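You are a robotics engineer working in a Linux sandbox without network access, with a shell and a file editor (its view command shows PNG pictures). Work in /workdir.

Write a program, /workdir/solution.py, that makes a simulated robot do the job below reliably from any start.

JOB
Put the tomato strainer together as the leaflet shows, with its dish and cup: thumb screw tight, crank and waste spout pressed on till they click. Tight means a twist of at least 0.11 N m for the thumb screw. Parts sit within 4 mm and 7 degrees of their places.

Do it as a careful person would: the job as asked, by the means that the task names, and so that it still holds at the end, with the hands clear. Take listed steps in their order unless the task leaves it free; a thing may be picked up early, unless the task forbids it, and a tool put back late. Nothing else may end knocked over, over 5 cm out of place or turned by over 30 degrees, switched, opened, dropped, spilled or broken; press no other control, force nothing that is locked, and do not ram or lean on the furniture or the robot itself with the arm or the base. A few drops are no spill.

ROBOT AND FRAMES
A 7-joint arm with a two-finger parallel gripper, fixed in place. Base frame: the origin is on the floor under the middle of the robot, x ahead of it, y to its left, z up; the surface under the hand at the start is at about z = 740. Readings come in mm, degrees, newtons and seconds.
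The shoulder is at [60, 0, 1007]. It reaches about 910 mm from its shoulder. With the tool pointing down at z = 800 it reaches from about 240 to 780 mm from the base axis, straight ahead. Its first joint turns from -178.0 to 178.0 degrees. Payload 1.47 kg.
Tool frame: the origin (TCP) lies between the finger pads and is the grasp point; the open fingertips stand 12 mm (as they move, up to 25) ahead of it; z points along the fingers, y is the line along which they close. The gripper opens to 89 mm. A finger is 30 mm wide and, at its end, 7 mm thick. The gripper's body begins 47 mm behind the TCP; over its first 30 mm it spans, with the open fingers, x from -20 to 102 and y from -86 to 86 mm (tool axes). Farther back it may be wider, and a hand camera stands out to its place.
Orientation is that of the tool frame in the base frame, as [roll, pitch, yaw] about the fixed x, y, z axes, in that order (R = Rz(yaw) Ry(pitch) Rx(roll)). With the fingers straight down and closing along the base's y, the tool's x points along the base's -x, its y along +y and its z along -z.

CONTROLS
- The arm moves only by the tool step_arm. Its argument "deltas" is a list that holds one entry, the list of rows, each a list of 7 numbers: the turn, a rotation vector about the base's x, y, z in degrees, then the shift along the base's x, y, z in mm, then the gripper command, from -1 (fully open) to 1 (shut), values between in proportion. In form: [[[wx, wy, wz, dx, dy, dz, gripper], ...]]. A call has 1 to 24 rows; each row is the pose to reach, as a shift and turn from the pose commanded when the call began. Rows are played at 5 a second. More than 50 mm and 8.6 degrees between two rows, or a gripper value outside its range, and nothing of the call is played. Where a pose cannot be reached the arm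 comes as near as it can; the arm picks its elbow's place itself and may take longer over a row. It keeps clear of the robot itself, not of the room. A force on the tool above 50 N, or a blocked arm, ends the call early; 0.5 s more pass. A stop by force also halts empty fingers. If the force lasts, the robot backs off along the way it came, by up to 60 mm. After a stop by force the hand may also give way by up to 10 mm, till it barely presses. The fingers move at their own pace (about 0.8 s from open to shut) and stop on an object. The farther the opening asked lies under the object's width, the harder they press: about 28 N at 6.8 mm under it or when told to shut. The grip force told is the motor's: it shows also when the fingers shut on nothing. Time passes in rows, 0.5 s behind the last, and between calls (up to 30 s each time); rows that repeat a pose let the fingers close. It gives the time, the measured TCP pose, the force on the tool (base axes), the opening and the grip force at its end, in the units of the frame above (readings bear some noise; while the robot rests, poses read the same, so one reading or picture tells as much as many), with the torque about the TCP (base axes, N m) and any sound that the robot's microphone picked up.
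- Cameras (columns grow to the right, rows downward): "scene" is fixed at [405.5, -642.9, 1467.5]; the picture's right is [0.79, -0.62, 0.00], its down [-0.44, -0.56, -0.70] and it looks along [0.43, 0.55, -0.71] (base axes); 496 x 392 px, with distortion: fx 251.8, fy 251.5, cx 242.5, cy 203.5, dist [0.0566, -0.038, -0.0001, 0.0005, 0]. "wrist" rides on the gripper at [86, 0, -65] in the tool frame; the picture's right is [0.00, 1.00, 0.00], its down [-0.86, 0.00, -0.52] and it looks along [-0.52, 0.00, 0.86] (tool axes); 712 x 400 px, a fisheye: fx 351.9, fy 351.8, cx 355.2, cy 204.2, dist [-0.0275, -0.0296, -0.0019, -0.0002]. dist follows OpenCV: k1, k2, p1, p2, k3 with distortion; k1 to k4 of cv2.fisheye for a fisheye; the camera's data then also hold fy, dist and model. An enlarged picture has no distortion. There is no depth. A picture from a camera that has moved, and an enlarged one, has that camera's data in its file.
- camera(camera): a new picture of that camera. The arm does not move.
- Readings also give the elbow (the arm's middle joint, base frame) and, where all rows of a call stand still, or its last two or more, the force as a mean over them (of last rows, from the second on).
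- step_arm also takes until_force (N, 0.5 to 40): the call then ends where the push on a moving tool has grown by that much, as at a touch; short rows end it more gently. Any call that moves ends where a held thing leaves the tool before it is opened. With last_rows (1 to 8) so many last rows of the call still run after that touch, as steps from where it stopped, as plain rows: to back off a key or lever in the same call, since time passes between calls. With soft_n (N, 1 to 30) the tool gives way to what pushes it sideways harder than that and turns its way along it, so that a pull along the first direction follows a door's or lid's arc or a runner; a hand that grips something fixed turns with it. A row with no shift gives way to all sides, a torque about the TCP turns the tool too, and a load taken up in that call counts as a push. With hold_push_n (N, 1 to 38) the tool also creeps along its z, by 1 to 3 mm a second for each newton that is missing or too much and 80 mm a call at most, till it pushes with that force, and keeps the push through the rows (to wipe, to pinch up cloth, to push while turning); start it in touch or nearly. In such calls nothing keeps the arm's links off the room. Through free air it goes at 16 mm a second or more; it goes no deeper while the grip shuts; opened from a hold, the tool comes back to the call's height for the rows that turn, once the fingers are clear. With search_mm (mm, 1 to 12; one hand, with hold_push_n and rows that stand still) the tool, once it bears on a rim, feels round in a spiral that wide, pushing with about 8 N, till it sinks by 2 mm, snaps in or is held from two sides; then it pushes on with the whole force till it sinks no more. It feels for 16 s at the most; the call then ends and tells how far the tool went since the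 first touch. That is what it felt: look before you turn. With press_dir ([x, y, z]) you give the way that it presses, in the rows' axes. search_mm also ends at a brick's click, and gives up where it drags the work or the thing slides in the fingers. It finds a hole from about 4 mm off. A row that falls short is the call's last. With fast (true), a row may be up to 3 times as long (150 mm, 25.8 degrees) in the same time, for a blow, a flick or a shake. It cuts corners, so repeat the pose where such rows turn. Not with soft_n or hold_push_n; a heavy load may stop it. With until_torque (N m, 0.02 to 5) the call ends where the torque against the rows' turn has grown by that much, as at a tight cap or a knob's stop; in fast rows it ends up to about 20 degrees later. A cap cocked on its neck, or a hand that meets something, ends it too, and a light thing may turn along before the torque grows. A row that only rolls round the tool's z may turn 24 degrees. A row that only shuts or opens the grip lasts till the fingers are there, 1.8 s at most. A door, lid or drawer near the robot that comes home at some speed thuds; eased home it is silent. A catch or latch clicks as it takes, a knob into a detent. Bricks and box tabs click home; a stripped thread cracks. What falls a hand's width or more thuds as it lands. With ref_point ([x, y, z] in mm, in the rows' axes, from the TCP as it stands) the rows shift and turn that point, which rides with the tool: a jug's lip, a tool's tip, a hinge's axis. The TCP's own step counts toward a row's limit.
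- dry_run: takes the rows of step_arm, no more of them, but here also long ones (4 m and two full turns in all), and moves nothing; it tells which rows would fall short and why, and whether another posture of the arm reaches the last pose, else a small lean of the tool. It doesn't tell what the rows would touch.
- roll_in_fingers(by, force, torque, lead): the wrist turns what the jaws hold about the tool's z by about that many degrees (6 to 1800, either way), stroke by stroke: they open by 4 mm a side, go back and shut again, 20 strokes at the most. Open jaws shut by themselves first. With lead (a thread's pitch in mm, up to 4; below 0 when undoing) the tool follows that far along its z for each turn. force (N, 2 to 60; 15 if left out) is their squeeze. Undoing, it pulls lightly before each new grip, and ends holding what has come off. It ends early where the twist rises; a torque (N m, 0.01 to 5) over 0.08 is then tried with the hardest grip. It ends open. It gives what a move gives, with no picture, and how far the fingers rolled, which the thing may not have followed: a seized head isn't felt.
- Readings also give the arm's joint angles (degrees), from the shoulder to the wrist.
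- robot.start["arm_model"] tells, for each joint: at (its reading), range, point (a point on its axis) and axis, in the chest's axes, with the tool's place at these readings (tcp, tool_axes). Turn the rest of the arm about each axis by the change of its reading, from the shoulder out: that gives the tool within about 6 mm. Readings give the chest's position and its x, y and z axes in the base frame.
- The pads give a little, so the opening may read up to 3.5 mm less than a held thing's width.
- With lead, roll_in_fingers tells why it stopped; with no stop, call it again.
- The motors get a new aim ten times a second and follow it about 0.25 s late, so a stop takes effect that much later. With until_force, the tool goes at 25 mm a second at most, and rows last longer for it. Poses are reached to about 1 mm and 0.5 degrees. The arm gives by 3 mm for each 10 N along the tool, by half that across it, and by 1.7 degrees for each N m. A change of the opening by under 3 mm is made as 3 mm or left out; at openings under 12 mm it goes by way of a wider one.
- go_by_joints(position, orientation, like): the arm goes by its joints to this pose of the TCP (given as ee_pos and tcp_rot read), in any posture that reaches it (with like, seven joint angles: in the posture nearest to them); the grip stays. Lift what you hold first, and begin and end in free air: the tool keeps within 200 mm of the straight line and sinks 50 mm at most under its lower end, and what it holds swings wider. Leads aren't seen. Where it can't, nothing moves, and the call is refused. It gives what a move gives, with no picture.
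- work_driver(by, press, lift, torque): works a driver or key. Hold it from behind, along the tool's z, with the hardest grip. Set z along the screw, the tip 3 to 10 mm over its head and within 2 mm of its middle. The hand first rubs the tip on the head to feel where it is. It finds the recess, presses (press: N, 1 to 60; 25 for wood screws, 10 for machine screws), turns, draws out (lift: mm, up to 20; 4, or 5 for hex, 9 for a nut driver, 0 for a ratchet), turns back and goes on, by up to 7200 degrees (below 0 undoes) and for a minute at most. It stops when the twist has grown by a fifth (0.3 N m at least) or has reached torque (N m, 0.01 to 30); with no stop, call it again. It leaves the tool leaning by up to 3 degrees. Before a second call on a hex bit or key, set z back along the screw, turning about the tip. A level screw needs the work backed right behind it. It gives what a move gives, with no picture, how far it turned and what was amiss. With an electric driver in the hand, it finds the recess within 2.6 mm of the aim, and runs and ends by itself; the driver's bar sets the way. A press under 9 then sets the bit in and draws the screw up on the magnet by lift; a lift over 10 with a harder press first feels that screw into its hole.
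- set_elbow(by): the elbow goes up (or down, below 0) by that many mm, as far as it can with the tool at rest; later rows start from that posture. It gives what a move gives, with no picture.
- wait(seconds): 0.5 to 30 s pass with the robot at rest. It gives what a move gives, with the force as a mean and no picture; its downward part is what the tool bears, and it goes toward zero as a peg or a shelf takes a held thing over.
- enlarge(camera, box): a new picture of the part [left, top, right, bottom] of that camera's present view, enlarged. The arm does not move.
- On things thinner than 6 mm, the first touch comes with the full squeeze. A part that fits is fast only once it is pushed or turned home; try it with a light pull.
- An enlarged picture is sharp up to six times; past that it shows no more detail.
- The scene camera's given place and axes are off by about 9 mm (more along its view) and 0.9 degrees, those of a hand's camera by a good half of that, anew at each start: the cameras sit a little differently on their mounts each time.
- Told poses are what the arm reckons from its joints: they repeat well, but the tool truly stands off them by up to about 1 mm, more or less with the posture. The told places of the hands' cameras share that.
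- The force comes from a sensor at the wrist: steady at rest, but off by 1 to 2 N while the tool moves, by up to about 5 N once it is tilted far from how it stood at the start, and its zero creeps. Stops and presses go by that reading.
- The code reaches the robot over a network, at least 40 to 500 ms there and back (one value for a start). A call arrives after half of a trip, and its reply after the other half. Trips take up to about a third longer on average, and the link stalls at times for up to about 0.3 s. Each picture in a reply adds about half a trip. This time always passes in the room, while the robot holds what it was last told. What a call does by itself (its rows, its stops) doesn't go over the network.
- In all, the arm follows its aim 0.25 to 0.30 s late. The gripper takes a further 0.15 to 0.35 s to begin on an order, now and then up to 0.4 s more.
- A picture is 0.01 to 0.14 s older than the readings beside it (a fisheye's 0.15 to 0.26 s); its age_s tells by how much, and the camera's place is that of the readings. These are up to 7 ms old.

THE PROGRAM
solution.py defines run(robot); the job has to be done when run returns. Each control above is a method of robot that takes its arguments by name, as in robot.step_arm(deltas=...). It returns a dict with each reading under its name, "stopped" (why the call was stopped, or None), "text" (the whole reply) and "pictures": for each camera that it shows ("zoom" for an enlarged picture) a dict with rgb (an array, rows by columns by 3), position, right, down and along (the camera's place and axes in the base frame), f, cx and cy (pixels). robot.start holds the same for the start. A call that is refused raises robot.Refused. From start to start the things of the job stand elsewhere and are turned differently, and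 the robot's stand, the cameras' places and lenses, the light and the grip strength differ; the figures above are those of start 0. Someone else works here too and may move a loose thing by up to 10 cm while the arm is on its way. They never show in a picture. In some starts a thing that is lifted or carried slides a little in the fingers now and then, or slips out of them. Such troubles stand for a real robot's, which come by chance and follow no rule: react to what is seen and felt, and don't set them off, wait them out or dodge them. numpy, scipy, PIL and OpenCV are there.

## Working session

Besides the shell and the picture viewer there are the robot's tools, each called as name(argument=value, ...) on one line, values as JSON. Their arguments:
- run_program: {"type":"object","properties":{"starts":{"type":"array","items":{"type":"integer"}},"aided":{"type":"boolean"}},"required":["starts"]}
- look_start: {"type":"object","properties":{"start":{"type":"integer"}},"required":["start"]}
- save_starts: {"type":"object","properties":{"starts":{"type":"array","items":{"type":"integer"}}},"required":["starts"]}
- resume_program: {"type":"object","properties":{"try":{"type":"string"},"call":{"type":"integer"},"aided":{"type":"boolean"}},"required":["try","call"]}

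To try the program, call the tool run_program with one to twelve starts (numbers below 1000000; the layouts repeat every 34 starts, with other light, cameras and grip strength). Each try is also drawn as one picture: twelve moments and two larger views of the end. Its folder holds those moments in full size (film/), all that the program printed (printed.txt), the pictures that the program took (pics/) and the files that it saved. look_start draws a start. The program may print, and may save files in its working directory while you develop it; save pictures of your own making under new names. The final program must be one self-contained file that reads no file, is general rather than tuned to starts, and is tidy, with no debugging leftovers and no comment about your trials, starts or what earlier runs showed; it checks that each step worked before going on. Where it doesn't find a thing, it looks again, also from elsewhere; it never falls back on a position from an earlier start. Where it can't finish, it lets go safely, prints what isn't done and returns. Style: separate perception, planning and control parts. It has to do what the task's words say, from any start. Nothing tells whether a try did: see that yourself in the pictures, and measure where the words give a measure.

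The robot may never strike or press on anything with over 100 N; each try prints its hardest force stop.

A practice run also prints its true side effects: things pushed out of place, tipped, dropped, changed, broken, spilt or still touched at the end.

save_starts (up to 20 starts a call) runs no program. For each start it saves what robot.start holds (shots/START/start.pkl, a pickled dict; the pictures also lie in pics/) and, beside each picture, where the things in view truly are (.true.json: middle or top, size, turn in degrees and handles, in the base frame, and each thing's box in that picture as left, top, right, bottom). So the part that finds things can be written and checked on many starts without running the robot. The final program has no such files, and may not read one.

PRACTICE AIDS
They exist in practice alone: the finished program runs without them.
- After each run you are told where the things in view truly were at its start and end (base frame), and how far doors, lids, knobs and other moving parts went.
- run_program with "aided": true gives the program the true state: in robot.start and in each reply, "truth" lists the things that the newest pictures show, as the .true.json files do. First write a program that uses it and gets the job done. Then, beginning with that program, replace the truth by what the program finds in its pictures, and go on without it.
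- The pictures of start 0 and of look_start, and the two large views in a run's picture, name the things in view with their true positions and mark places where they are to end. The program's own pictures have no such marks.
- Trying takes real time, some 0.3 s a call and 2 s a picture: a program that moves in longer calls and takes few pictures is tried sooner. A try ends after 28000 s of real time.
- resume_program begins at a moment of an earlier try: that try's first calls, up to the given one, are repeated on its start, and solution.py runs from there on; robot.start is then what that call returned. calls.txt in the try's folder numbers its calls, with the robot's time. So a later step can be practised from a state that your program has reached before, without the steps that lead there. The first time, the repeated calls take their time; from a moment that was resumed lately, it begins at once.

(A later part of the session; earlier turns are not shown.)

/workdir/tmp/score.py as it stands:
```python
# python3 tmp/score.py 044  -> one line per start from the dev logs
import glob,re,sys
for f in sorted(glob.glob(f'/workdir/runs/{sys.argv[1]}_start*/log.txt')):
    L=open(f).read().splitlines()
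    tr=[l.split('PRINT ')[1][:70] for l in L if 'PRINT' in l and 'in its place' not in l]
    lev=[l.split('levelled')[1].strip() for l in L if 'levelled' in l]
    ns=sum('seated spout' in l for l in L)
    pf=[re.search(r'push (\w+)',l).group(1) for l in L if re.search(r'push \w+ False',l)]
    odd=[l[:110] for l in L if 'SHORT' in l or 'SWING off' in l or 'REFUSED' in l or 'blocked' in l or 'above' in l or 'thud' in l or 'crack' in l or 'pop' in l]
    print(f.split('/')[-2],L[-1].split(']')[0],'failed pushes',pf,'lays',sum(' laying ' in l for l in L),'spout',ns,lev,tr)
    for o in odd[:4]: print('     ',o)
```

run_program(starts=[68,71,73,76,77,80,81,82,83,84,87,69], aided=true)

```text
start 68: the program ran to its end; ended at 864 s after 373 calls; force stops 0; side effects: none; picture: runs/044_start68/film.png
truly, at the start (base frame, mm): pulp dish middle [632.0, -317.0, 761.0], turned -166.0 degrees; skins cup middle [684.0, -180.0, 766.0], turned 142.0 degrees; strainer auger middle [467.0, 24.0, 787.0], turned -84.0 degrees; strainer screen middle [488.0, -189.0, 786.0], turned -84.0 degrees; shaft bushing middle [451.0, 181.0, 786.0], turned -84.0 degrees; strainer hopper middle [690.0, 401.0, 784.0], turned 4.0 degrees; strainer plunger middle [647.0, 278.0, 804.0], turned 173.0 degrees; thumb screw middle [529.0, 582.0, 752.0], turned -28.0 degrees; strainer crank middle [482.0, 343.0, 751.0], turned -173.0 degrees; waste spout middle [500.0, -313.0, 786.0], turned -111.0 degrees; drying rest middle [476.0, -72.0, 763.0], turned -84.0 degrees
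truly, at the end (base frame, mm): pulp dish middle [670.0, 45.0, 775.0], turned -90.0 degrees; skins cup middle [670.0, -42.0, 780.0], turned 98.0 degrees; strainer screen middle [670.0, 63.0, 844.0], turned 171.0 degrees; shaft bushing middle [670.0, 211.0, 844.0], turned 129.0 degrees; strainer hopper middle [670.0, 169.0, 923.0], turned -10.0 degrees; strainer plunger middle [670.0, 169.0, 941.0], turned -167.0 degrees; thumb screw middle [670.0, 107.0, 888.0], turned -61.0 degrees; strainer crank middle [670.0, 258.0, 810.0], turned 171.0 degrees; waste spout middle [670.0, -5.0, 844.0], turned 164.0 degrees; drying rest middle [476.0, -72.0, 763.0], turned -84.0 degrees
The strainer is put together.

start 71: the program ran to its end; ended at 855 s after 383 calls; force stops 0; side effects: none; picture: runs/044_start71/film.png
truly, at the start (base frame, mm): pulp dish middle [537.0, -316.0, 761.0], turned -171.0 degrees; skins cup middle [656.0, 27.0, 766.0], turned -140.0 degrees; strainer auger middle [362.0, 73.0, 787.0], turned -91.0 degrees; strainer screen middle [359.0, -140.0, 786.0], turned -91.0 degrees; shaft bushing middle [364.0, 231.0, 786.0], turned -91.0 degrees; strainer hopper middle [715.0, 408.0, 784.0], turned -155.0 degrees; strainer plunger middle [574.0, 368.0, 804.0], turned -11.0 degrees; thumb screw middle [534.0, 543.0, 752.0], turned -147.0 degrees; strainer crank middle [478.0, 346.0, 751.0], turned -165.0 degrees; waste spout middle [357.0, -265.0, 786.0], turned -117.0 degrees; drying rest middle [360.0, -23.0, 763.0], turned -91.0 degrees
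truly, at the end (base frame, mm): pulp dish middle [520.0, 95.0, 775.0], turned 90.0 degrees; skins cup middle [520.0, 8.0, 780.0], turned 129.0 degrees; strainer screen middle [520.0, 113.0, 844.0], turned 171.0 degrees; shaft bushing middle [520.0, 261.0, 844.0], turned 1.0 degrees; strainer hopper middle [520.0, 220.0, 923.0], turned -170.0 degrees; strainer plunger middle [520.0, 219.0, 941.0], turned -27.0 degrees; thumb screw middle [520.0, 157.0, 888.0], turned -54.0 degrees; strainer crank middle [520.0, 308.0, 810.0], turned 5.0 degrees; waste spout middle [520.0, 45.0, 843.0], turned 178.0 degrees; drying rest middle [361.0, -23.0, 763.0], turned -91.0 degrees
The strainer is put together.

start 73: the program ran to its end; ended at 872 s after 399 calls; force stops 0; side effects: none; picture: runs/044_start73/film.png
truly, at the start (base frame, mm): pulp dish middle [709.0, -252.0, 761.0], turned -30.0 degrees; skins cup middle [624.0, -59.0, 766.0], turned 152.0 degrees; strainer auger middle [477.0, 160.0, 787.0], turned -91.0 degrees; strainer screen middle [473.0, -54.0, 786.0], turned -91.0 degrees; shaft bushing middle [480.0, 318.0, 786.0], turned -91.0 degrees; strainer hopper middle [761.0, 419.0, 784.0], turned 100.0 degrees; strainer plunger middle [516.0, 456.0, 804.0], turned 168.0 degrees; thumb screw middle [628.0, 539.0, 752.0], turned 173.0 degrees; strainer crank middle [424.0, 422.0, 751.0], turned 161.0 degrees; waste spout middle [470.0, -179.0, 786.0], turned -118.0 degrees
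truly, at the end (base frame, mm): pulp dish middle [621.0, 146.0, 775.0], turned -90.0 degrees; skins cup middle [620.0, 57.0, 780.0], turned -122.0 degrees; strainer screen middle [620.0, 163.0, 844.0], turned 155.0 degrees; shaft bushing middle [620.0, 311.0, 844.0], turned 179.0 degrees; strainer hopper middle [620.0, 270.0, 923.0], turned 96.0 degrees; strainer plunger middle [621.0, 270.0, 941.0], turned 161.0 degrees; thumb screw middle [620.0, 207.0, 888.0], turned -81.0 degrees; strainer crank middle [619.0, 358.0, 810.0], turned 0.0 degrees; waste spout middle [620.0, 95.0, 844.0], turned 21.0 degrees; drying rest middle [476.0, 64.0, 763.0], turned -91.0 degrees
Trouble with the crank: the crank slipped out of the fingers
The strainer is put together.

start 76: the program ran to its end; ended at 878 s after 402 calls; force stops 0; side effects: none; picture: runs/044_start76/film.png
truly, at the start (base frame, mm): pulp dish middle [654.0, -94.0, 761.0], turned 39.0 degrees; skins cup middle [727.0, 122.0, 766.0], turned -71.0 degrees; strainer auger middle [484.0, 165.0, 787.0], turned -88.0 degrees; strainer screen middle [491.0, -48.0, 786.0], turned -88.0 degrees; shaft bushing middle [479.0, 323.0, 786.0], turned -88.0 degrees; strainer hopper middle [762.0, 413.0, 784.0], turned 93.0 degrees; strainer plunger middle [642.0, 470.0, 804.0], turned 180.0 degrees; thumb screw middle [562.0, 648.0, 752.0], turned 144.0 degrees; strainer crank middle [466.0, 425.0, 751.0], turned 170.0 degrees; waste spout middle [496.0, -173.0, 786.0], turned -114.0 degrees; drying rest middle [487.0, 69.0, 763.0], turned -88.0 degrees
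truly, at the end (base frame, mm): pulp dish middle [621.0, 146.0, 775.0], turned -90.0 degrees; skins cup middle [620.0, 58.0, 780.0], turned 0.0 degrees; strainer screen middle [620.0, 163.0, 844.0], turned 14.0 degrees; shaft bushing middle [620.0, 311.0, 844.0], turned 1.0 degrees; strainer hopper middle [620.0, 270.0, 923.0], turned 22.0 degrees; strainer plunger middle [621.0, 270.0, 941.0], turned 170.0 degrees; thumb screw middle [620.0, 207.0, 888.0], turned -83.0 degrees; strainer crank middle [621.0, 358.0, 810.0], turned 178.0 degrees; waste spout middle [620.0, 95.0, 844.0], turned 174.0 degrees; drying rest middle [489.0, 69.0, 763.0], turned -88.0 degrees
Trouble with the bushing: the bushing slipped out of the fin
The strainer is put together.

start 77: the program ran to its end; ended at 1353 s after 571 calls; force stops 0; side effects: none; picture: runs/044_start77/film.png
truly, at the start (base frame, mm): pulp dish middle [570.0, -246.0, 761.0], turned -171.0 degrees; skins cup middle [566.0, -94.0, 766.0], turned 97.0 degrees; strainer auger middle [387.0, 48.0, 787.0], turned -94.0 degrees; strainer screen middle [371.0, -165.0, 786.0], turned -94.0 degrees; shaft bushing middle [399.0, 205.0, 786.0], turned -95.0 degrees; strainer hopper middle [673.0, 246.0, 784.0], turned 113.0 degrees; strainer plunger middle [525.0, 551.0, 804.0], turned -85.0 degrees; thumb screw middle [551.0, 451.0, 752.0], turned -69.0 degrees; strainer crank middle [508.0, 359.0, 751.0], turned 149.0 degrees; waste spout middle [362.0, -290.0, 786.0], turned -121.0 degrees; drying rest middle [380.0, -48.0, 763.0], turned -94.0 degrees
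truly, at the end (base frame, mm): pulp dish middle [571.0, 97.0, 775.0], turned 90.0 degrees; skins cup middle [570.0, 9.0, 780.0], turned 138.0 degrees; strainer screen middle [570.0, 113.0, 843.0], turned 0.0 degrees; shaft bushing middle [570.0, 261.0, 844.0], turned 58.0 degrees; strainer hopper middle [570.0, 220.0, 923.0], turned 142.0 degrees; strainer plunger middle [570.0, 220.0, 941.0], turned -63.0 degrees; thumb screw middle [570.0, 157.0, 888.0], turned 155.0 degrees; strainer crank middle [571.0, 308.0, 810.0], turned 180.0 degrees; waste spout middle [571.0, 45.0, 842.0], turned 3.0 degrees; drying rest middle [415.0, -36.0, 763.0], turned -94.0 degrees
Trouble with the spout: the spout slipped out of the fingers
The strainer is put together.

start 80: the program ran to its end; ended at 803 s after 371 calls; force stops 0; side effects: none; picture: runs/044_start80/film.png
truly, at the start (base frame, mm): pulp dish middle [631.0, -187.0, 761.0], turned -17.0 degrees; skins cup middle [547.0, -354.0, 766.0], turned -162.0 degrees; strainer auger middle [381.0, 133.0, 787.0], turned -82.0 degrees; strainer screen middle [413.0, -78.0, 786.0], turned -81.0 degrees; shaft bushing middle [357.0, 289.0, 786.0], turned -82.0 degrees; strainer hopper middle [658.0, 208.0, 784.0], turned 99.0 degrees; strainer plunger middle [624.0, 418.0, 804.0], turned -100.0 degrees; thumb screw middle [420.0, 663.0, 752.0], turned -164.0 degrees; strainer crank middle [419.0, 379.0, 751.0], turned 166.0 degrees; waste spout middle [431.0, -202.0, 786.0], turned -108.0 degrees; drying rest middle [395.0, 38.0, 763.0], turned -81.0 degrees
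truly, at the end (base frame, mm): pulp dish middle [571.0, 95.0, 775.0], turned -90.0 degrees; skins cup middle [570.0, 9.0, 780.0], turned -72.0 degrees; strainer screen middle [570.0, 113.0, 844.0], turned 12.0 degrees; shaft bushing middle [570.0, 261.0, 844.0], turned 113.0 degrees; strainer hopper middle [570.0, 220.0, 923.0], turned 112.0 degrees; strainer plunger middle [570.0, 220.0, 941.0], turned -160.0 degrees; thumb screw middle [570.0, 157.0, 888.0], turned -72.0 degrees; strainer crank middle [571.0, 308.0, 810.0], turned 179.0 degrees; waste spout middle [570.0, 45.0, 844.0], turned 177.0 degrees; drying rest middle [396.0, 38.0, 763.0], turned -81.0 degrees
Trouble with the cup: the arm was stopped on its way: stoppe
Trouble with the cup: the cup slipped out of the fingers.
The strainer is put together.

start 81: the program ran to its end; ended at 844 s after 361 calls; force stops 0; side effects: none; picture: runs/044_start81/film.png
truly, at the start (base frame, mm): pulp dish middle [609.0, -225.0, 761.0], turned -85.0 degrees; skins cup middle [672.0, -110.0, 766.0], turned -4.0 degrees; strainer auger middle [430.0, 223.0, 787.0], turned -93.0 degrees; strainer screen middle [418.0, 10.0, 786.0], turned -93.0 degrees; shaft bushing middle [439.0, 381.0, 786.0], turned -93.0 degrees; strainer hopper middle [628.0, 544.0, 784.0], turned -115.0 degrees; strainer plunger middle [405.0, 641.0, 808.0], turned -92.0 degrees; thumb screw middle [400.0, 743.0, 752.0], turned -55.0 degrees; strainer crank middle [451.0, 476.0, 751.0], turned -159.0 degrees; waste spout middle [411.0, -114.0, 786.0], turned -120.0 degrees; drying rest middle [425.0, 128.0, 763.0], turned -93.0 degrees
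truly, at the end (base frame, mm): pulp dish middle [570.0, 195.0, 775.0], turned -90.0 degrees; skins cup middle [571.0, 107.0, 780.0], turned 84.0 degrees; strainer screen middle [570.0, 213.0, 844.0], turned 171.0 degrees; shaft bushing middle [570.0, 361.0, 844.0], turned 0.0 degrees; strainer hopper middle [570.0, 319.0, 923.0], turned -108.0 degrees; strainer plunger middle [571.0, 319.0, 941.0], turned -121.0 degrees; thumb screw middle [570.0, 257.0, 888.0], turned 23.0 degrees; strainer crank middle [571.0, 408.0, 810.0], turned 8.0 degrees; waste spout middle [570.0, 145.0, 843.0], turned 53.0 degrees; drying rest middle [425.0, 128.0, 763.0], turned -93.0 degrees
Trouble with the screw: the plunger keeps the hand from the 
The strainer is put together.

start 82: the program ran to its end; ended at 876 s after 404 calls; force stops 0; side effects: none; picture: runs/044_start82/film.png
truly, at the start (base frame, mm): pulp dish middle [644.0, -404.0, 761.0], turned -7.0 degrees; skins cup middle [584.0, -266.0, 766.0], turned 97.0 degrees; strainer auger middle [403.0, -101.0, 787.0], turned -93.0 degrees; strainer screen middle [393.0, -314.0, 786.0], turned -93.0 degrees; shaft bushing middle [411.0, 57.0, 786.0], turned -93.0 degrees; strainer hopper middle [681.0, 171.0, 784.0], turned 97.0 degrees; strainer plunger middle [708.0, 294.0, 804.0], turned -153.0 degrees; thumb screw middle [503.0, 205.0, 752.0], turned 72.0 degrees; strainer crank middle [400.0, 194.0, 751.0], turned -163.0 degrees; waste spout middle [387.0, -439.0, 786.0], turned -119.0 degrees; peg block middle [400.0, 372.0, 752.0], turned -90.0 degrees
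truly, at the end (base frame, mm): pulp dish middle [570.0, -55.0, 775.0], turned -90.0 degrees; skins cup middle [571.0, -142.0, 780.0], turned 58.0 degrees; strainer screen middle [571.0, -37.0, 844.0], turned 143.0 degrees; shaft bushing middle [570.0, 111.0, 844.0], turned 87.0 degrees; strainer hopper middle [570.0, 70.0, 923.0], turned 125.0 degrees; strainer plunger middle [570.0, 70.0, 941.0], turned -87.0 degrees; thumb screw middle [570.0, 7.0, 888.0], turned -73.0 degrees; strainer crank middle [566.0, 158.0, 810.0], turned 0.0 degrees; waste spout middle [571.0, -105.0, 844.0], turned 42.0 degrees; drying rest middle [399.0, -197.0, 763.0], turned -93.0 degrees
Trouble with the plunger: the plunger slipped out of the fin
The strainer is put together.

start 83: the program ran to its end; ended at 1591 s after 606 calls; force stops 0; side effects: strainer plunger on the floor; picture: runs/044_start83/film.png
truly, at the start (base frame, mm): pulp dish middle [611.0, -227.0, 761.0], turned 132.0 degrees; skins cup middle [550.0, -97.0, 766.0], turned 114.0 degrees; strainer auger middle [409.0, 67.0, 787.0], turned -89.0 degrees; strainer screen middle [411.0, -147.0, 786.0], turned -89.0 degrees; shaft bushing middle [407.0, 225.0, 786.0], turned -89.0 degrees; strainer hopper middle [660.0, 361.0, 784.0], turned -2.0 degrees; strainer plunger middle [434.0, 576.0, 804.0], turned 121.0 degrees; thumb screw middle [495.0, 496.0, 752.0], turned 171.0 degrees; strainer crank middle [510.0, 336.0, 751.0], turned -173.0 degrees; waste spout middle [413.0, -272.0, 786.0], turned -116.0 degrees
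truly, at the end (base frame, mm): pulp dish middle [570.0, 96.0, 775.0], turned 90.0 degrees; skins cup middle [570.0, 8.0, 780.0], turned -177.0 degrees; strainer screen middle [569.0, 113.0, 844.0], turned 11.0 degrees; shaft bushing middle [570.0, 261.0, 844.0], turned 52.0 degrees; strainer hopper middle [570.0, 219.0, 923.0], turned 37.0 degrees; strainer plunger middle [70.0, 409.0, 18.0], turned -67.0 degrees; thumb screw middle [570.0, 157.0, 888.0], turned 25.0 degrees; strainer crank middle [576.0, 308.0, 810.0], turned 180.0 degrees; waste spout middle [569.0, 45.0, 843.0], turned 32.0 degrees; drying rest middle [411.0, -29.0, 763.0], turned -89.0 degrees
Trouble with the screw: the screw slipped out of the fingers
Trouble with the plunger: the arm was stopped on its way: st
Trouble with the plunger: the plunger slipped out of the fin
Trouble with the plunger: the plunger is not to be seen.
Trouble with the plunger: the plunger is not to be seen.
Not done: plunger.

start 84: the program ran to its end; ended at 798 s after 365 calls; force stops 0; side effects: none; picture: runs/044_start84/film.png
truly, at the start (base frame, mm): pulp dish middle [616.0, -339.0, 761.0], turned 175.0 degrees; skins cup middle [507.0, -299.0, 766.0], turned 35.0 degrees; strainer auger middle [411.0, 21.0, 787.0], turned -92.0 degrees; strainer screen middle [403.0, -192.0, 786.0], turned -92.0 degrees; shaft bushing middle [417.0, 179.0, 786.0], turned -92.0 degrees; strainer hopper middle [658.0, 279.0, 784.0], turned -48.0 degrees; strainer plunger middle [524.0, 313.0, 804.0], turned 25.0 degrees; thumb screw middle [493.0, 398.0, 752.0], turned -29.0 degrees; strainer crank middle [384.0, 287.0, 751.0], turned 169.0 degrees; waste spout middle [399.0, -317.0,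 786.0], turned -119.0 degrees; drying rest middle [408.0, -74.0, 763.0], turned -92.0 degrees
truly, at the end (base frame, mm): pulp dish middle [571.0, 46.0, 775.0], turned 90.0 degrees; skins cup middle [570.0, -42.0, 780.0], turned 3.0 degrees; strainer screen middle [570.0, 63.0, 844.0], turned 170.0 degrees; shaft bushing middle [570.0, 211.0, 844.0], turned 0.0 degrees; strainer hopper middle [571.0, 170.0, 923.0], turned 102.0 degrees; strainer plunger middle [570.0, 169.0, 941.0], turned 27.0 degrees; thumb screw middle [570.0, 107.0, 888.0], turned -57.0 degrees; strainer crank middle [571.0, 258.0, 810.0], turned 178.0 degrees; waste spout middle [570.0, -5.0, 844.0], turned 142.0 degrees; drying rest middle [407.0, -74.0, 763.0], turned -92.0 degrees
The strainer is put together.

start 87: the program ran to its end; ended at 817 s after 322 calls; force stops 0; side effects: none; picture: runs/044_start87/film.png
truly, at the start (base frame, mm): pulp dish middle [635.0, -181.0, 761.0], turned 25.0 degrees; skins cup middle [675.0, 191.0, 766.0], turned -88.0 degrees; strainer auger middle [408.0, 87.0, 787.0], turned -88.0 degrees; strainer screen middle [417.0, -126.0, 786.0], turned -88.0 degrees; shaft bushing middle [402.0, 245.0, 786.0], turned -88.0 degrees; strainer hopper middle [705.0, 535.0, 784.0], turned -105.0 degrees; strainer plunger middle [544.0, 617.0, 804.0], turned 33.0 degrees; thumb screw middle [499.0, 427.0, 752.0], turned -177.0 degrees; strainer crank middle [386.0, 340.0, 751.0], turned 167.0 degrees; waste spout middle [422.0, -251.0, 786.0], turned -114.0 degrees; drying rest middle [412.0, -9.0, 763.0], turned -88.0 degrees
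truly, at the end (base frame, mm): pulp dish middle [569.0, 95.0, 775.0], turned -90.0 degrees; skins cup middle [570.0, 8.0, 780.0], turned -165.0 degrees; strainer screen middle [570.0, 113.0, 844.0], turned 171.0 degrees; shaft bushing middle [570.0, 261.0, 844.0], turned 1.0 degrees; strainer hopper middle [570.0, 221.0, 923.0], turned -119.0 degrees; strainer plunger middle [570.0, 220.0, 941.0], turned -5.0 degrees; thumb screw middle [570.0, 157.0, 888.0], turned -55.0 degrees; strainer crank middle [570.0, 308.0, 810.0], turned 5.0 degrees; waste spout middle [571.0, 45.0, 843.0], turned 107.0 degrees; drying rest middle [412.0, -9.0, 763.0], turned -88.0 degrees
The strainer is put together.

start 69: the program ran to its end; ended at 719 s after 393 calls; force stops 0; side effects: none; picture: runs/044_start69/film.png
truly, at the start (base frame, mm): pulp dish middle [576.0, -296.0, 761.0], turned 93.0 degrees; skins cup middle [706.0, -236.0, 766.0], turned 78.0 degrees; strainer auger middle [468.0, 41.0, 787.0], turned -91.0 degrees; strainer screen middle [464.0, -172.0, 786.0], turned -91.0 degrees; shaft bushing middle [470.0, 199.0, 786.0], turned -91.0 degrees; strainer hopper middle [847.0, 288.0, 784.0], turned -150.0 degrees; strainer plunger middle [650.0, 327.0, 804.0], turned -28.0 degrees; thumb screw middle [530.0, 591.0, 752.0], turned 23.0 degrees; strainer crank middle [487.0, 285.0, 751.0], turned -175.0 degrees; waste spout middle [462.0, -297.0, 786.0], turned -117.0 degrees; peg block middle [500.0, 472.0, 752.0], turned -90.0 degrees
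truly, at the end (base frame, mm): pulp dish middle [671.0, 45.0, 778.0], turned 90.0 degrees; skins cup middle [670.0, -43.0, 780.0], turned 72.0 degrees; strainer auger middle [670.0, 129.0, 844.0], turned -180.0 degrees; strainer screen middle [464.0, -172.0, 786.0], turned -91.0 degrees; shaft bushing middle [471.0, 199.0, 786.0], turned 179.0 degrees; strainer hopper middle [847.0, 288.0, 784.0], turned -150.0 degrees; strainer plunger middle [650.0, 327.0, 804.0], turned -28.0 degrees; thumb screw middle [530.0, 591.0, 752.0], turned 23.0 degrees; strainer crank middle [487.0, 285.0, 751.0], turned -175.0 degrees; waste spout middle [462.0, -297.0, 786.0], turned -101.0 degrees; drying rest middle [466.0, -55.0, 763.0], turned -91.0 degrees
Trouble with the cup: the cup is not where it was.
Not done: auger, screen, screw, bushing, crank, spout, hoppe
```

```bash
cd /workdir && python3 tmp/score.py 044
```

```text
044_start68 [373 864s failed pushes [] lays 2 spout 2 ['True [ 0.3  0.6 -0.8]'] ['The strainer is put together.']
      [99 187s]    SHORT [672.  71. 917.] lean 1>139 face -91 got [671.  76. 918.] lean 1>139 face -91 [ 6. 31.  1. 
      [121 229s]    SHORT [671.  63. 858.] lean 0>-90 face -90 got [671.  58. 858.] lean 0>-117 face -90 [-1. 34.  8
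      [123 234s]    SHORT [671.  58. 918.] lean 0>-117 face -90 got [671.  66. 919.] lean 0>-45 face -90 [ 0. 31.  8
      [299 726s]    SHORT [672.  -7. 919.] lean 1>112 face -90 got [672.  -2. 918.] lean 1>112 face -90 [-1. 30.  1.
044_start69 [393 719s failed pushes ['dish', 'dish', 'dish', 'dish'] lays 0 spout 0 [] ['Trouble with the cup: the cup is not where it was.', 'Not done: auger, screen, screw, bushing, crank, spout, hopper, plunger']
      [233 394s]    SHORT [669.  71. 916.] lean 1>165 face -91 got [668.  75. 918.] lean 1>163 face -91 [ 18.  31. -
044_start71 [383 855s failed pushes [] lays 2 spout 2 ['True [ 0.9  0.3 -1.5]'] ['The strainer is put together.']
      [96 176s]    SHORT [520. 122. 916.] lean 2>151 face -90 got [519. 127. 917.] lean 2>152 face -89 [ 22.   6.  -
      [118 214s]    SHORT [523. 113. 858.] lean 15>-178 face -90 got [523. 108. 857.] lean 15>-178 face -90 [ -0.  2
      [120 217s]    SHORT [523. 108. 917.] lean 15>-178 face -90 got [523. 115. 918.] lean 15>-178 face -90 [  0.  1
      [139 247s]    SHORT [517. 113. 858.] lean 12>-1 face -90 got [517. 108. 858.] lean 12>-1 face -90 [  4.   3.  
044_start73 [399 872s failed pushes [] lays 2 spout 2 ['True [ 0.4  0.1 -0.7]'] ['Trouble with the crank: the crank slipped out of the fingers.', 'The strainer is put together.']
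      [100 184s]    SHORT [620. 172. 917.] lean 2>101 face -90 got [620. 178. 917.] lean 2>96 face -90 [  7.  25.  1
      [122 222s]    SHORT [621. 162. 860.] lean 0>-90 face -90 got [621. 158. 859.] lean 0>-108 face -90 [  8.  28. 
      [124 226s]    SHORT [621. 158. 919.] lean 0>-108 face -90 got [620. 163. 920.] lean 1>-11 face -90 [  8.  24. 
044_start76 [402 878s failed pushes [] lays 2 spout 2 ['True [ 0.9  0.2 -1.1]'] ['Trouble with the bushing: the bushing slipped out of the fingers.', 'The strainer is put together.']
      [119 213s]    SHORT [621. 162. 858.] lean 0>-89 face -90 got [621. 157. 858.] lean 0>-104 face -90 [ 41.  32. 
      [121 217s]    SHORT [621. 157. 918.] lean 0>-104 face -90 got [622. 164. 920.] lean 0>-0 face -90 [ 42.  27. -
      [292 673s]    SHORT [651. 343. 930.] lean 15>-3 face 0 got [652. 338. 931.] lean 15>-6 face 1 [38. 35. -8. 78.
044_start77 [571 1352s failed pushes ['dish'] lays 1 spout 3 ['True [ 2.   0.7 -1.9]'] ['Trouble with the spout: the spout slipped out of the fingers.', 'The strainer is put together.']
      [100 209s]    SHORT [572. 126. 857.] lean 1>136 face -90 got [572. 122. 856.] lean 1>151 face -90 [  6.  19.  
      [102 213s]    SHORT [572. 122. 916.] lean 1>151 face -90 got [572. 128. 917.] lean 1>126 face -90 [  7.  14.  
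      [128 266s]    SHORT [572. 107. 858.] lean 2>90 face -90 got [572. 102. 858.] lean 2>92 face -90 [  4.  17.   7
      [130 270s]    SHORT [572. 101. 918.] lean 2>93 face -90 got [572. 110. 918.] lean 2>90 face -90 [  5.  12.   7
044_start80 [371 802s failed pushes [] lays 1 spout 2 ['True [ 0.9  0.2 -1.5]'] ['Trouble with the cup: the arm was stopped on its way: stopped in row 7', 'Trouble with the cup: the cup slipped out of the fingers.', 'The strainer is put together.']
      [149 248s]    SHORT [570. 113. 859.] lean 0>-91 face -90 got [570. 108. 859.] lean 0>-56 face -90 [  4.  17.  
      [151 252s]    SHORT [570. 108. 919.] lean 0>-63 face -90 got [570. 114. 919.] lean 0>-56 face -90 [  4.  13.  
      [260 605s]    SHORT [600. 294. 930.] lean 15>-2 face 0 got [600. 289. 931.] lean 15>-6 face 0 [ 32.  20.  -1. 
      [301 684s]    SHORT [572.  44. 917.] lean 0>91 face -89 got [572.  48. 916.] lean 0>91 face -89 [-14.  12.  21
044_start81 [361 844s failed pushes [] lays 2 spout 2 ['True [ 1.   0.1 -1.9]'] ['Trouble with the screw: the plunger keeps the hand from the screw.', 'The strainer is put together.']
      [97 182s]    SHORT [570. 223. 916.] lean 1>153 face -90 got [570. 230. 918.] lean 1>132 face -90 [ 17.  20.   
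      [119 222s]    SHORT [570. 213. 860.] lean 0>90 face -90 got [571. 209. 859.] lean 1>-168 face -90 [ 17.  23.  
      [121 226s]    SHORT [570. 208. 919.] lean 1>-168 face -90 got [570. 214. 920.] lean 0>90 face -90 [ 17.  18.  
      [223 586s]    SHORT [570. 378. 926.] lean 1>34 face 90 got [570. 374. 926.] lean 0>-14 face 90 [ 40.  34.  -5.
044_start82 [404 876s failed pushes [] lays 2 spout 2 ['True [ 0.6 -0.7 -0.3]'] ['Trouble with the plunger: the plunger slipped out of the fingers.', 'The strainer is put together.']
      [98 175s]    SHORT [570. -29. 916.] lean 2>100 face -90 got [569. -24. 917.] lean 2>100 face -90 [  1.  11.  -
      [124 222s]    SHORT [570. -41. 858.] lean 1>90 face -90 got [570. -46. 858.] lean 1>89 face -91 [  2.  16.  -8
      [126 226s]    SHORT [570. -46. 918.] lean 1>90 face -90 got [570. -40. 919.] lean 1>90 face -90 [  3.  11.  -8
      [214 533s]    SHORT [570. 128. 924.] lean 1>98 face 90 got [570. 124. 924.] lean 1>98 face 90 [ 21.  13.  -8. 
044_start83 [606 1590s failed pushes [] lays 3 spout 2 ['True [ 0.3 -0.1 -1.3]'] ['Trouble with the screw: the screw slipped out of the fingers.', 'Trouble with the plunger: the arm was stopped on its way: stopped in r', 'Trouble with the plunger: the plunger slipped out of the fingers.', 'Trouble with the plunger: the plunger is not to be seen.', 'Trouble with the plunger: the plunger is not to be seen.', 'Not done: plunger.']
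      [123 242s]    SHORT [569. 112. 859.] lean 0>90 face -90 got [570. 107. 860.] lean 0>179 face -91 [ -8.  18.  2
      [125 246s]    SHORT [570. 107. 919.] lean 0>179 face -91 got [569. 113. 918.] lean 0>45 face -90 [ -8.  13.  2
      [269 703s]    SHORT [570. 279. 925.] lean 2>-78 face 90 got [570. 274. 925.] lean 2>-78 face 90 [ 24.  24.   6
      [335 826s]    SHORT [571.  43. 919.] lean 0>154 face -90 got [571.  48. 918.] lean 0>154 face -90 [ -0.  11.  
044_start84 [365 798s failed pushes [] lays 2 spout 2 ['True [ 0.8  0.3 -2.4]'] ['The strainer is put together.']
      [105 187s]    SHORT [570.  72. 916.] lean 3>126 face -90 got [570.  76. 917.] lean 3>121 face -90 [  8.  12.  
      [127 226s]    SHORT [569.  63. 859.] lean 0>90 face -90 got [569.  58. 859.] lean 0>-90 face -90 [  3.  16.   
      [129 230s]    SHORT [569.  58. 919.] lean 0>-45 face -90 got [568.  65. 920.] lean 1>100 face -90 [  3.  11.  
      [255 604s]    SHORT [598. 244. 931.] lean 15>-1 face 0 got [599. 239. 932.] lean 15>-4 face 1 [ 76.  26. -56. 
044_start87 [322 816s failed pushes [] lays 0 spout 2 ['True [ 0.9  0.7 -1.7]'] ['The strainer is put together.']
      [95 193s]    SHORT [570. 123. 916.] lean 1>64 face -90 got [570. 128. 917.] lean 1>60 face -90 [ 26.  13. -13.
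      [117 238s]    SHORT [570. 112. 859.] lean 0>90 face -90 got [570. 107. 859.] lean 0>-135 face -90 [ 14.  17.  
      [119 243s]    SHORT [570. 107. 919.] lean 0>-135 face -90 got [569. 115. 919.] lean 0>45 face -90 [ 14.  12.  
      [187 536s]    SHORT [570. 278. 925.] lean 1>84 face 90 got [570. 274. 925.] lean 1>98 face 90 [ 18.  23.  12. 
```

```bash
cd /workdir && ls src runs | head -80 && wc -l src/*
```

```text
runs:
002_start0
003_start0
004_start0
005_start0
006_start0
007_start0
008_start0
009_start0
009_start1
009_start2
009_start3
009_start4
009_start5
009_start6
009_start7
009_start8
009_start9
010_start0
011_start0
011_start2
011_start3
011_start7
012_start0
013_start0
014_start0
015_start0
016_start0
017_start1
017_start4
018_start1
018_start4
019_start4
020_start1
020_start2
020_start4
020_start7
021_start1
021_start2
021_start7
022_start0
022_start1
022_start2
022_start3
022_start7
023_start2
023_start3
023_start4
023_start5
023_start6
023_start7
023_start8
023_start9
024_start3
025_start10
025_start11
025_start12
025_start3
025_start5
025_start8
026_start3
027_start3
028_start11
028_start12
028_start3
028_start5
029_start13
029_start14
029_start15
029_start16
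029_start17
029_start18
029_start19
029_start5
030_start0
031_start0
031_start1
031_start2
031_start4
031_start6
   116 src/00_head.py
   215 src/10_shapes.py
    89 src/15_parts.py
   143 src/17_arm.py
   125 src/18_steps.py
   192 src/20_view.py
   280 src/25_find.py
    61 src/30_paths.py
    92 src/32_room.py
   111 src/33_route.py
   214 src/35_plan.py
    87 src/40_arm.py
    56 src/45_eyes.py
   209 src/50_hand.py
   434 src/60_job.py
  2424 total
```

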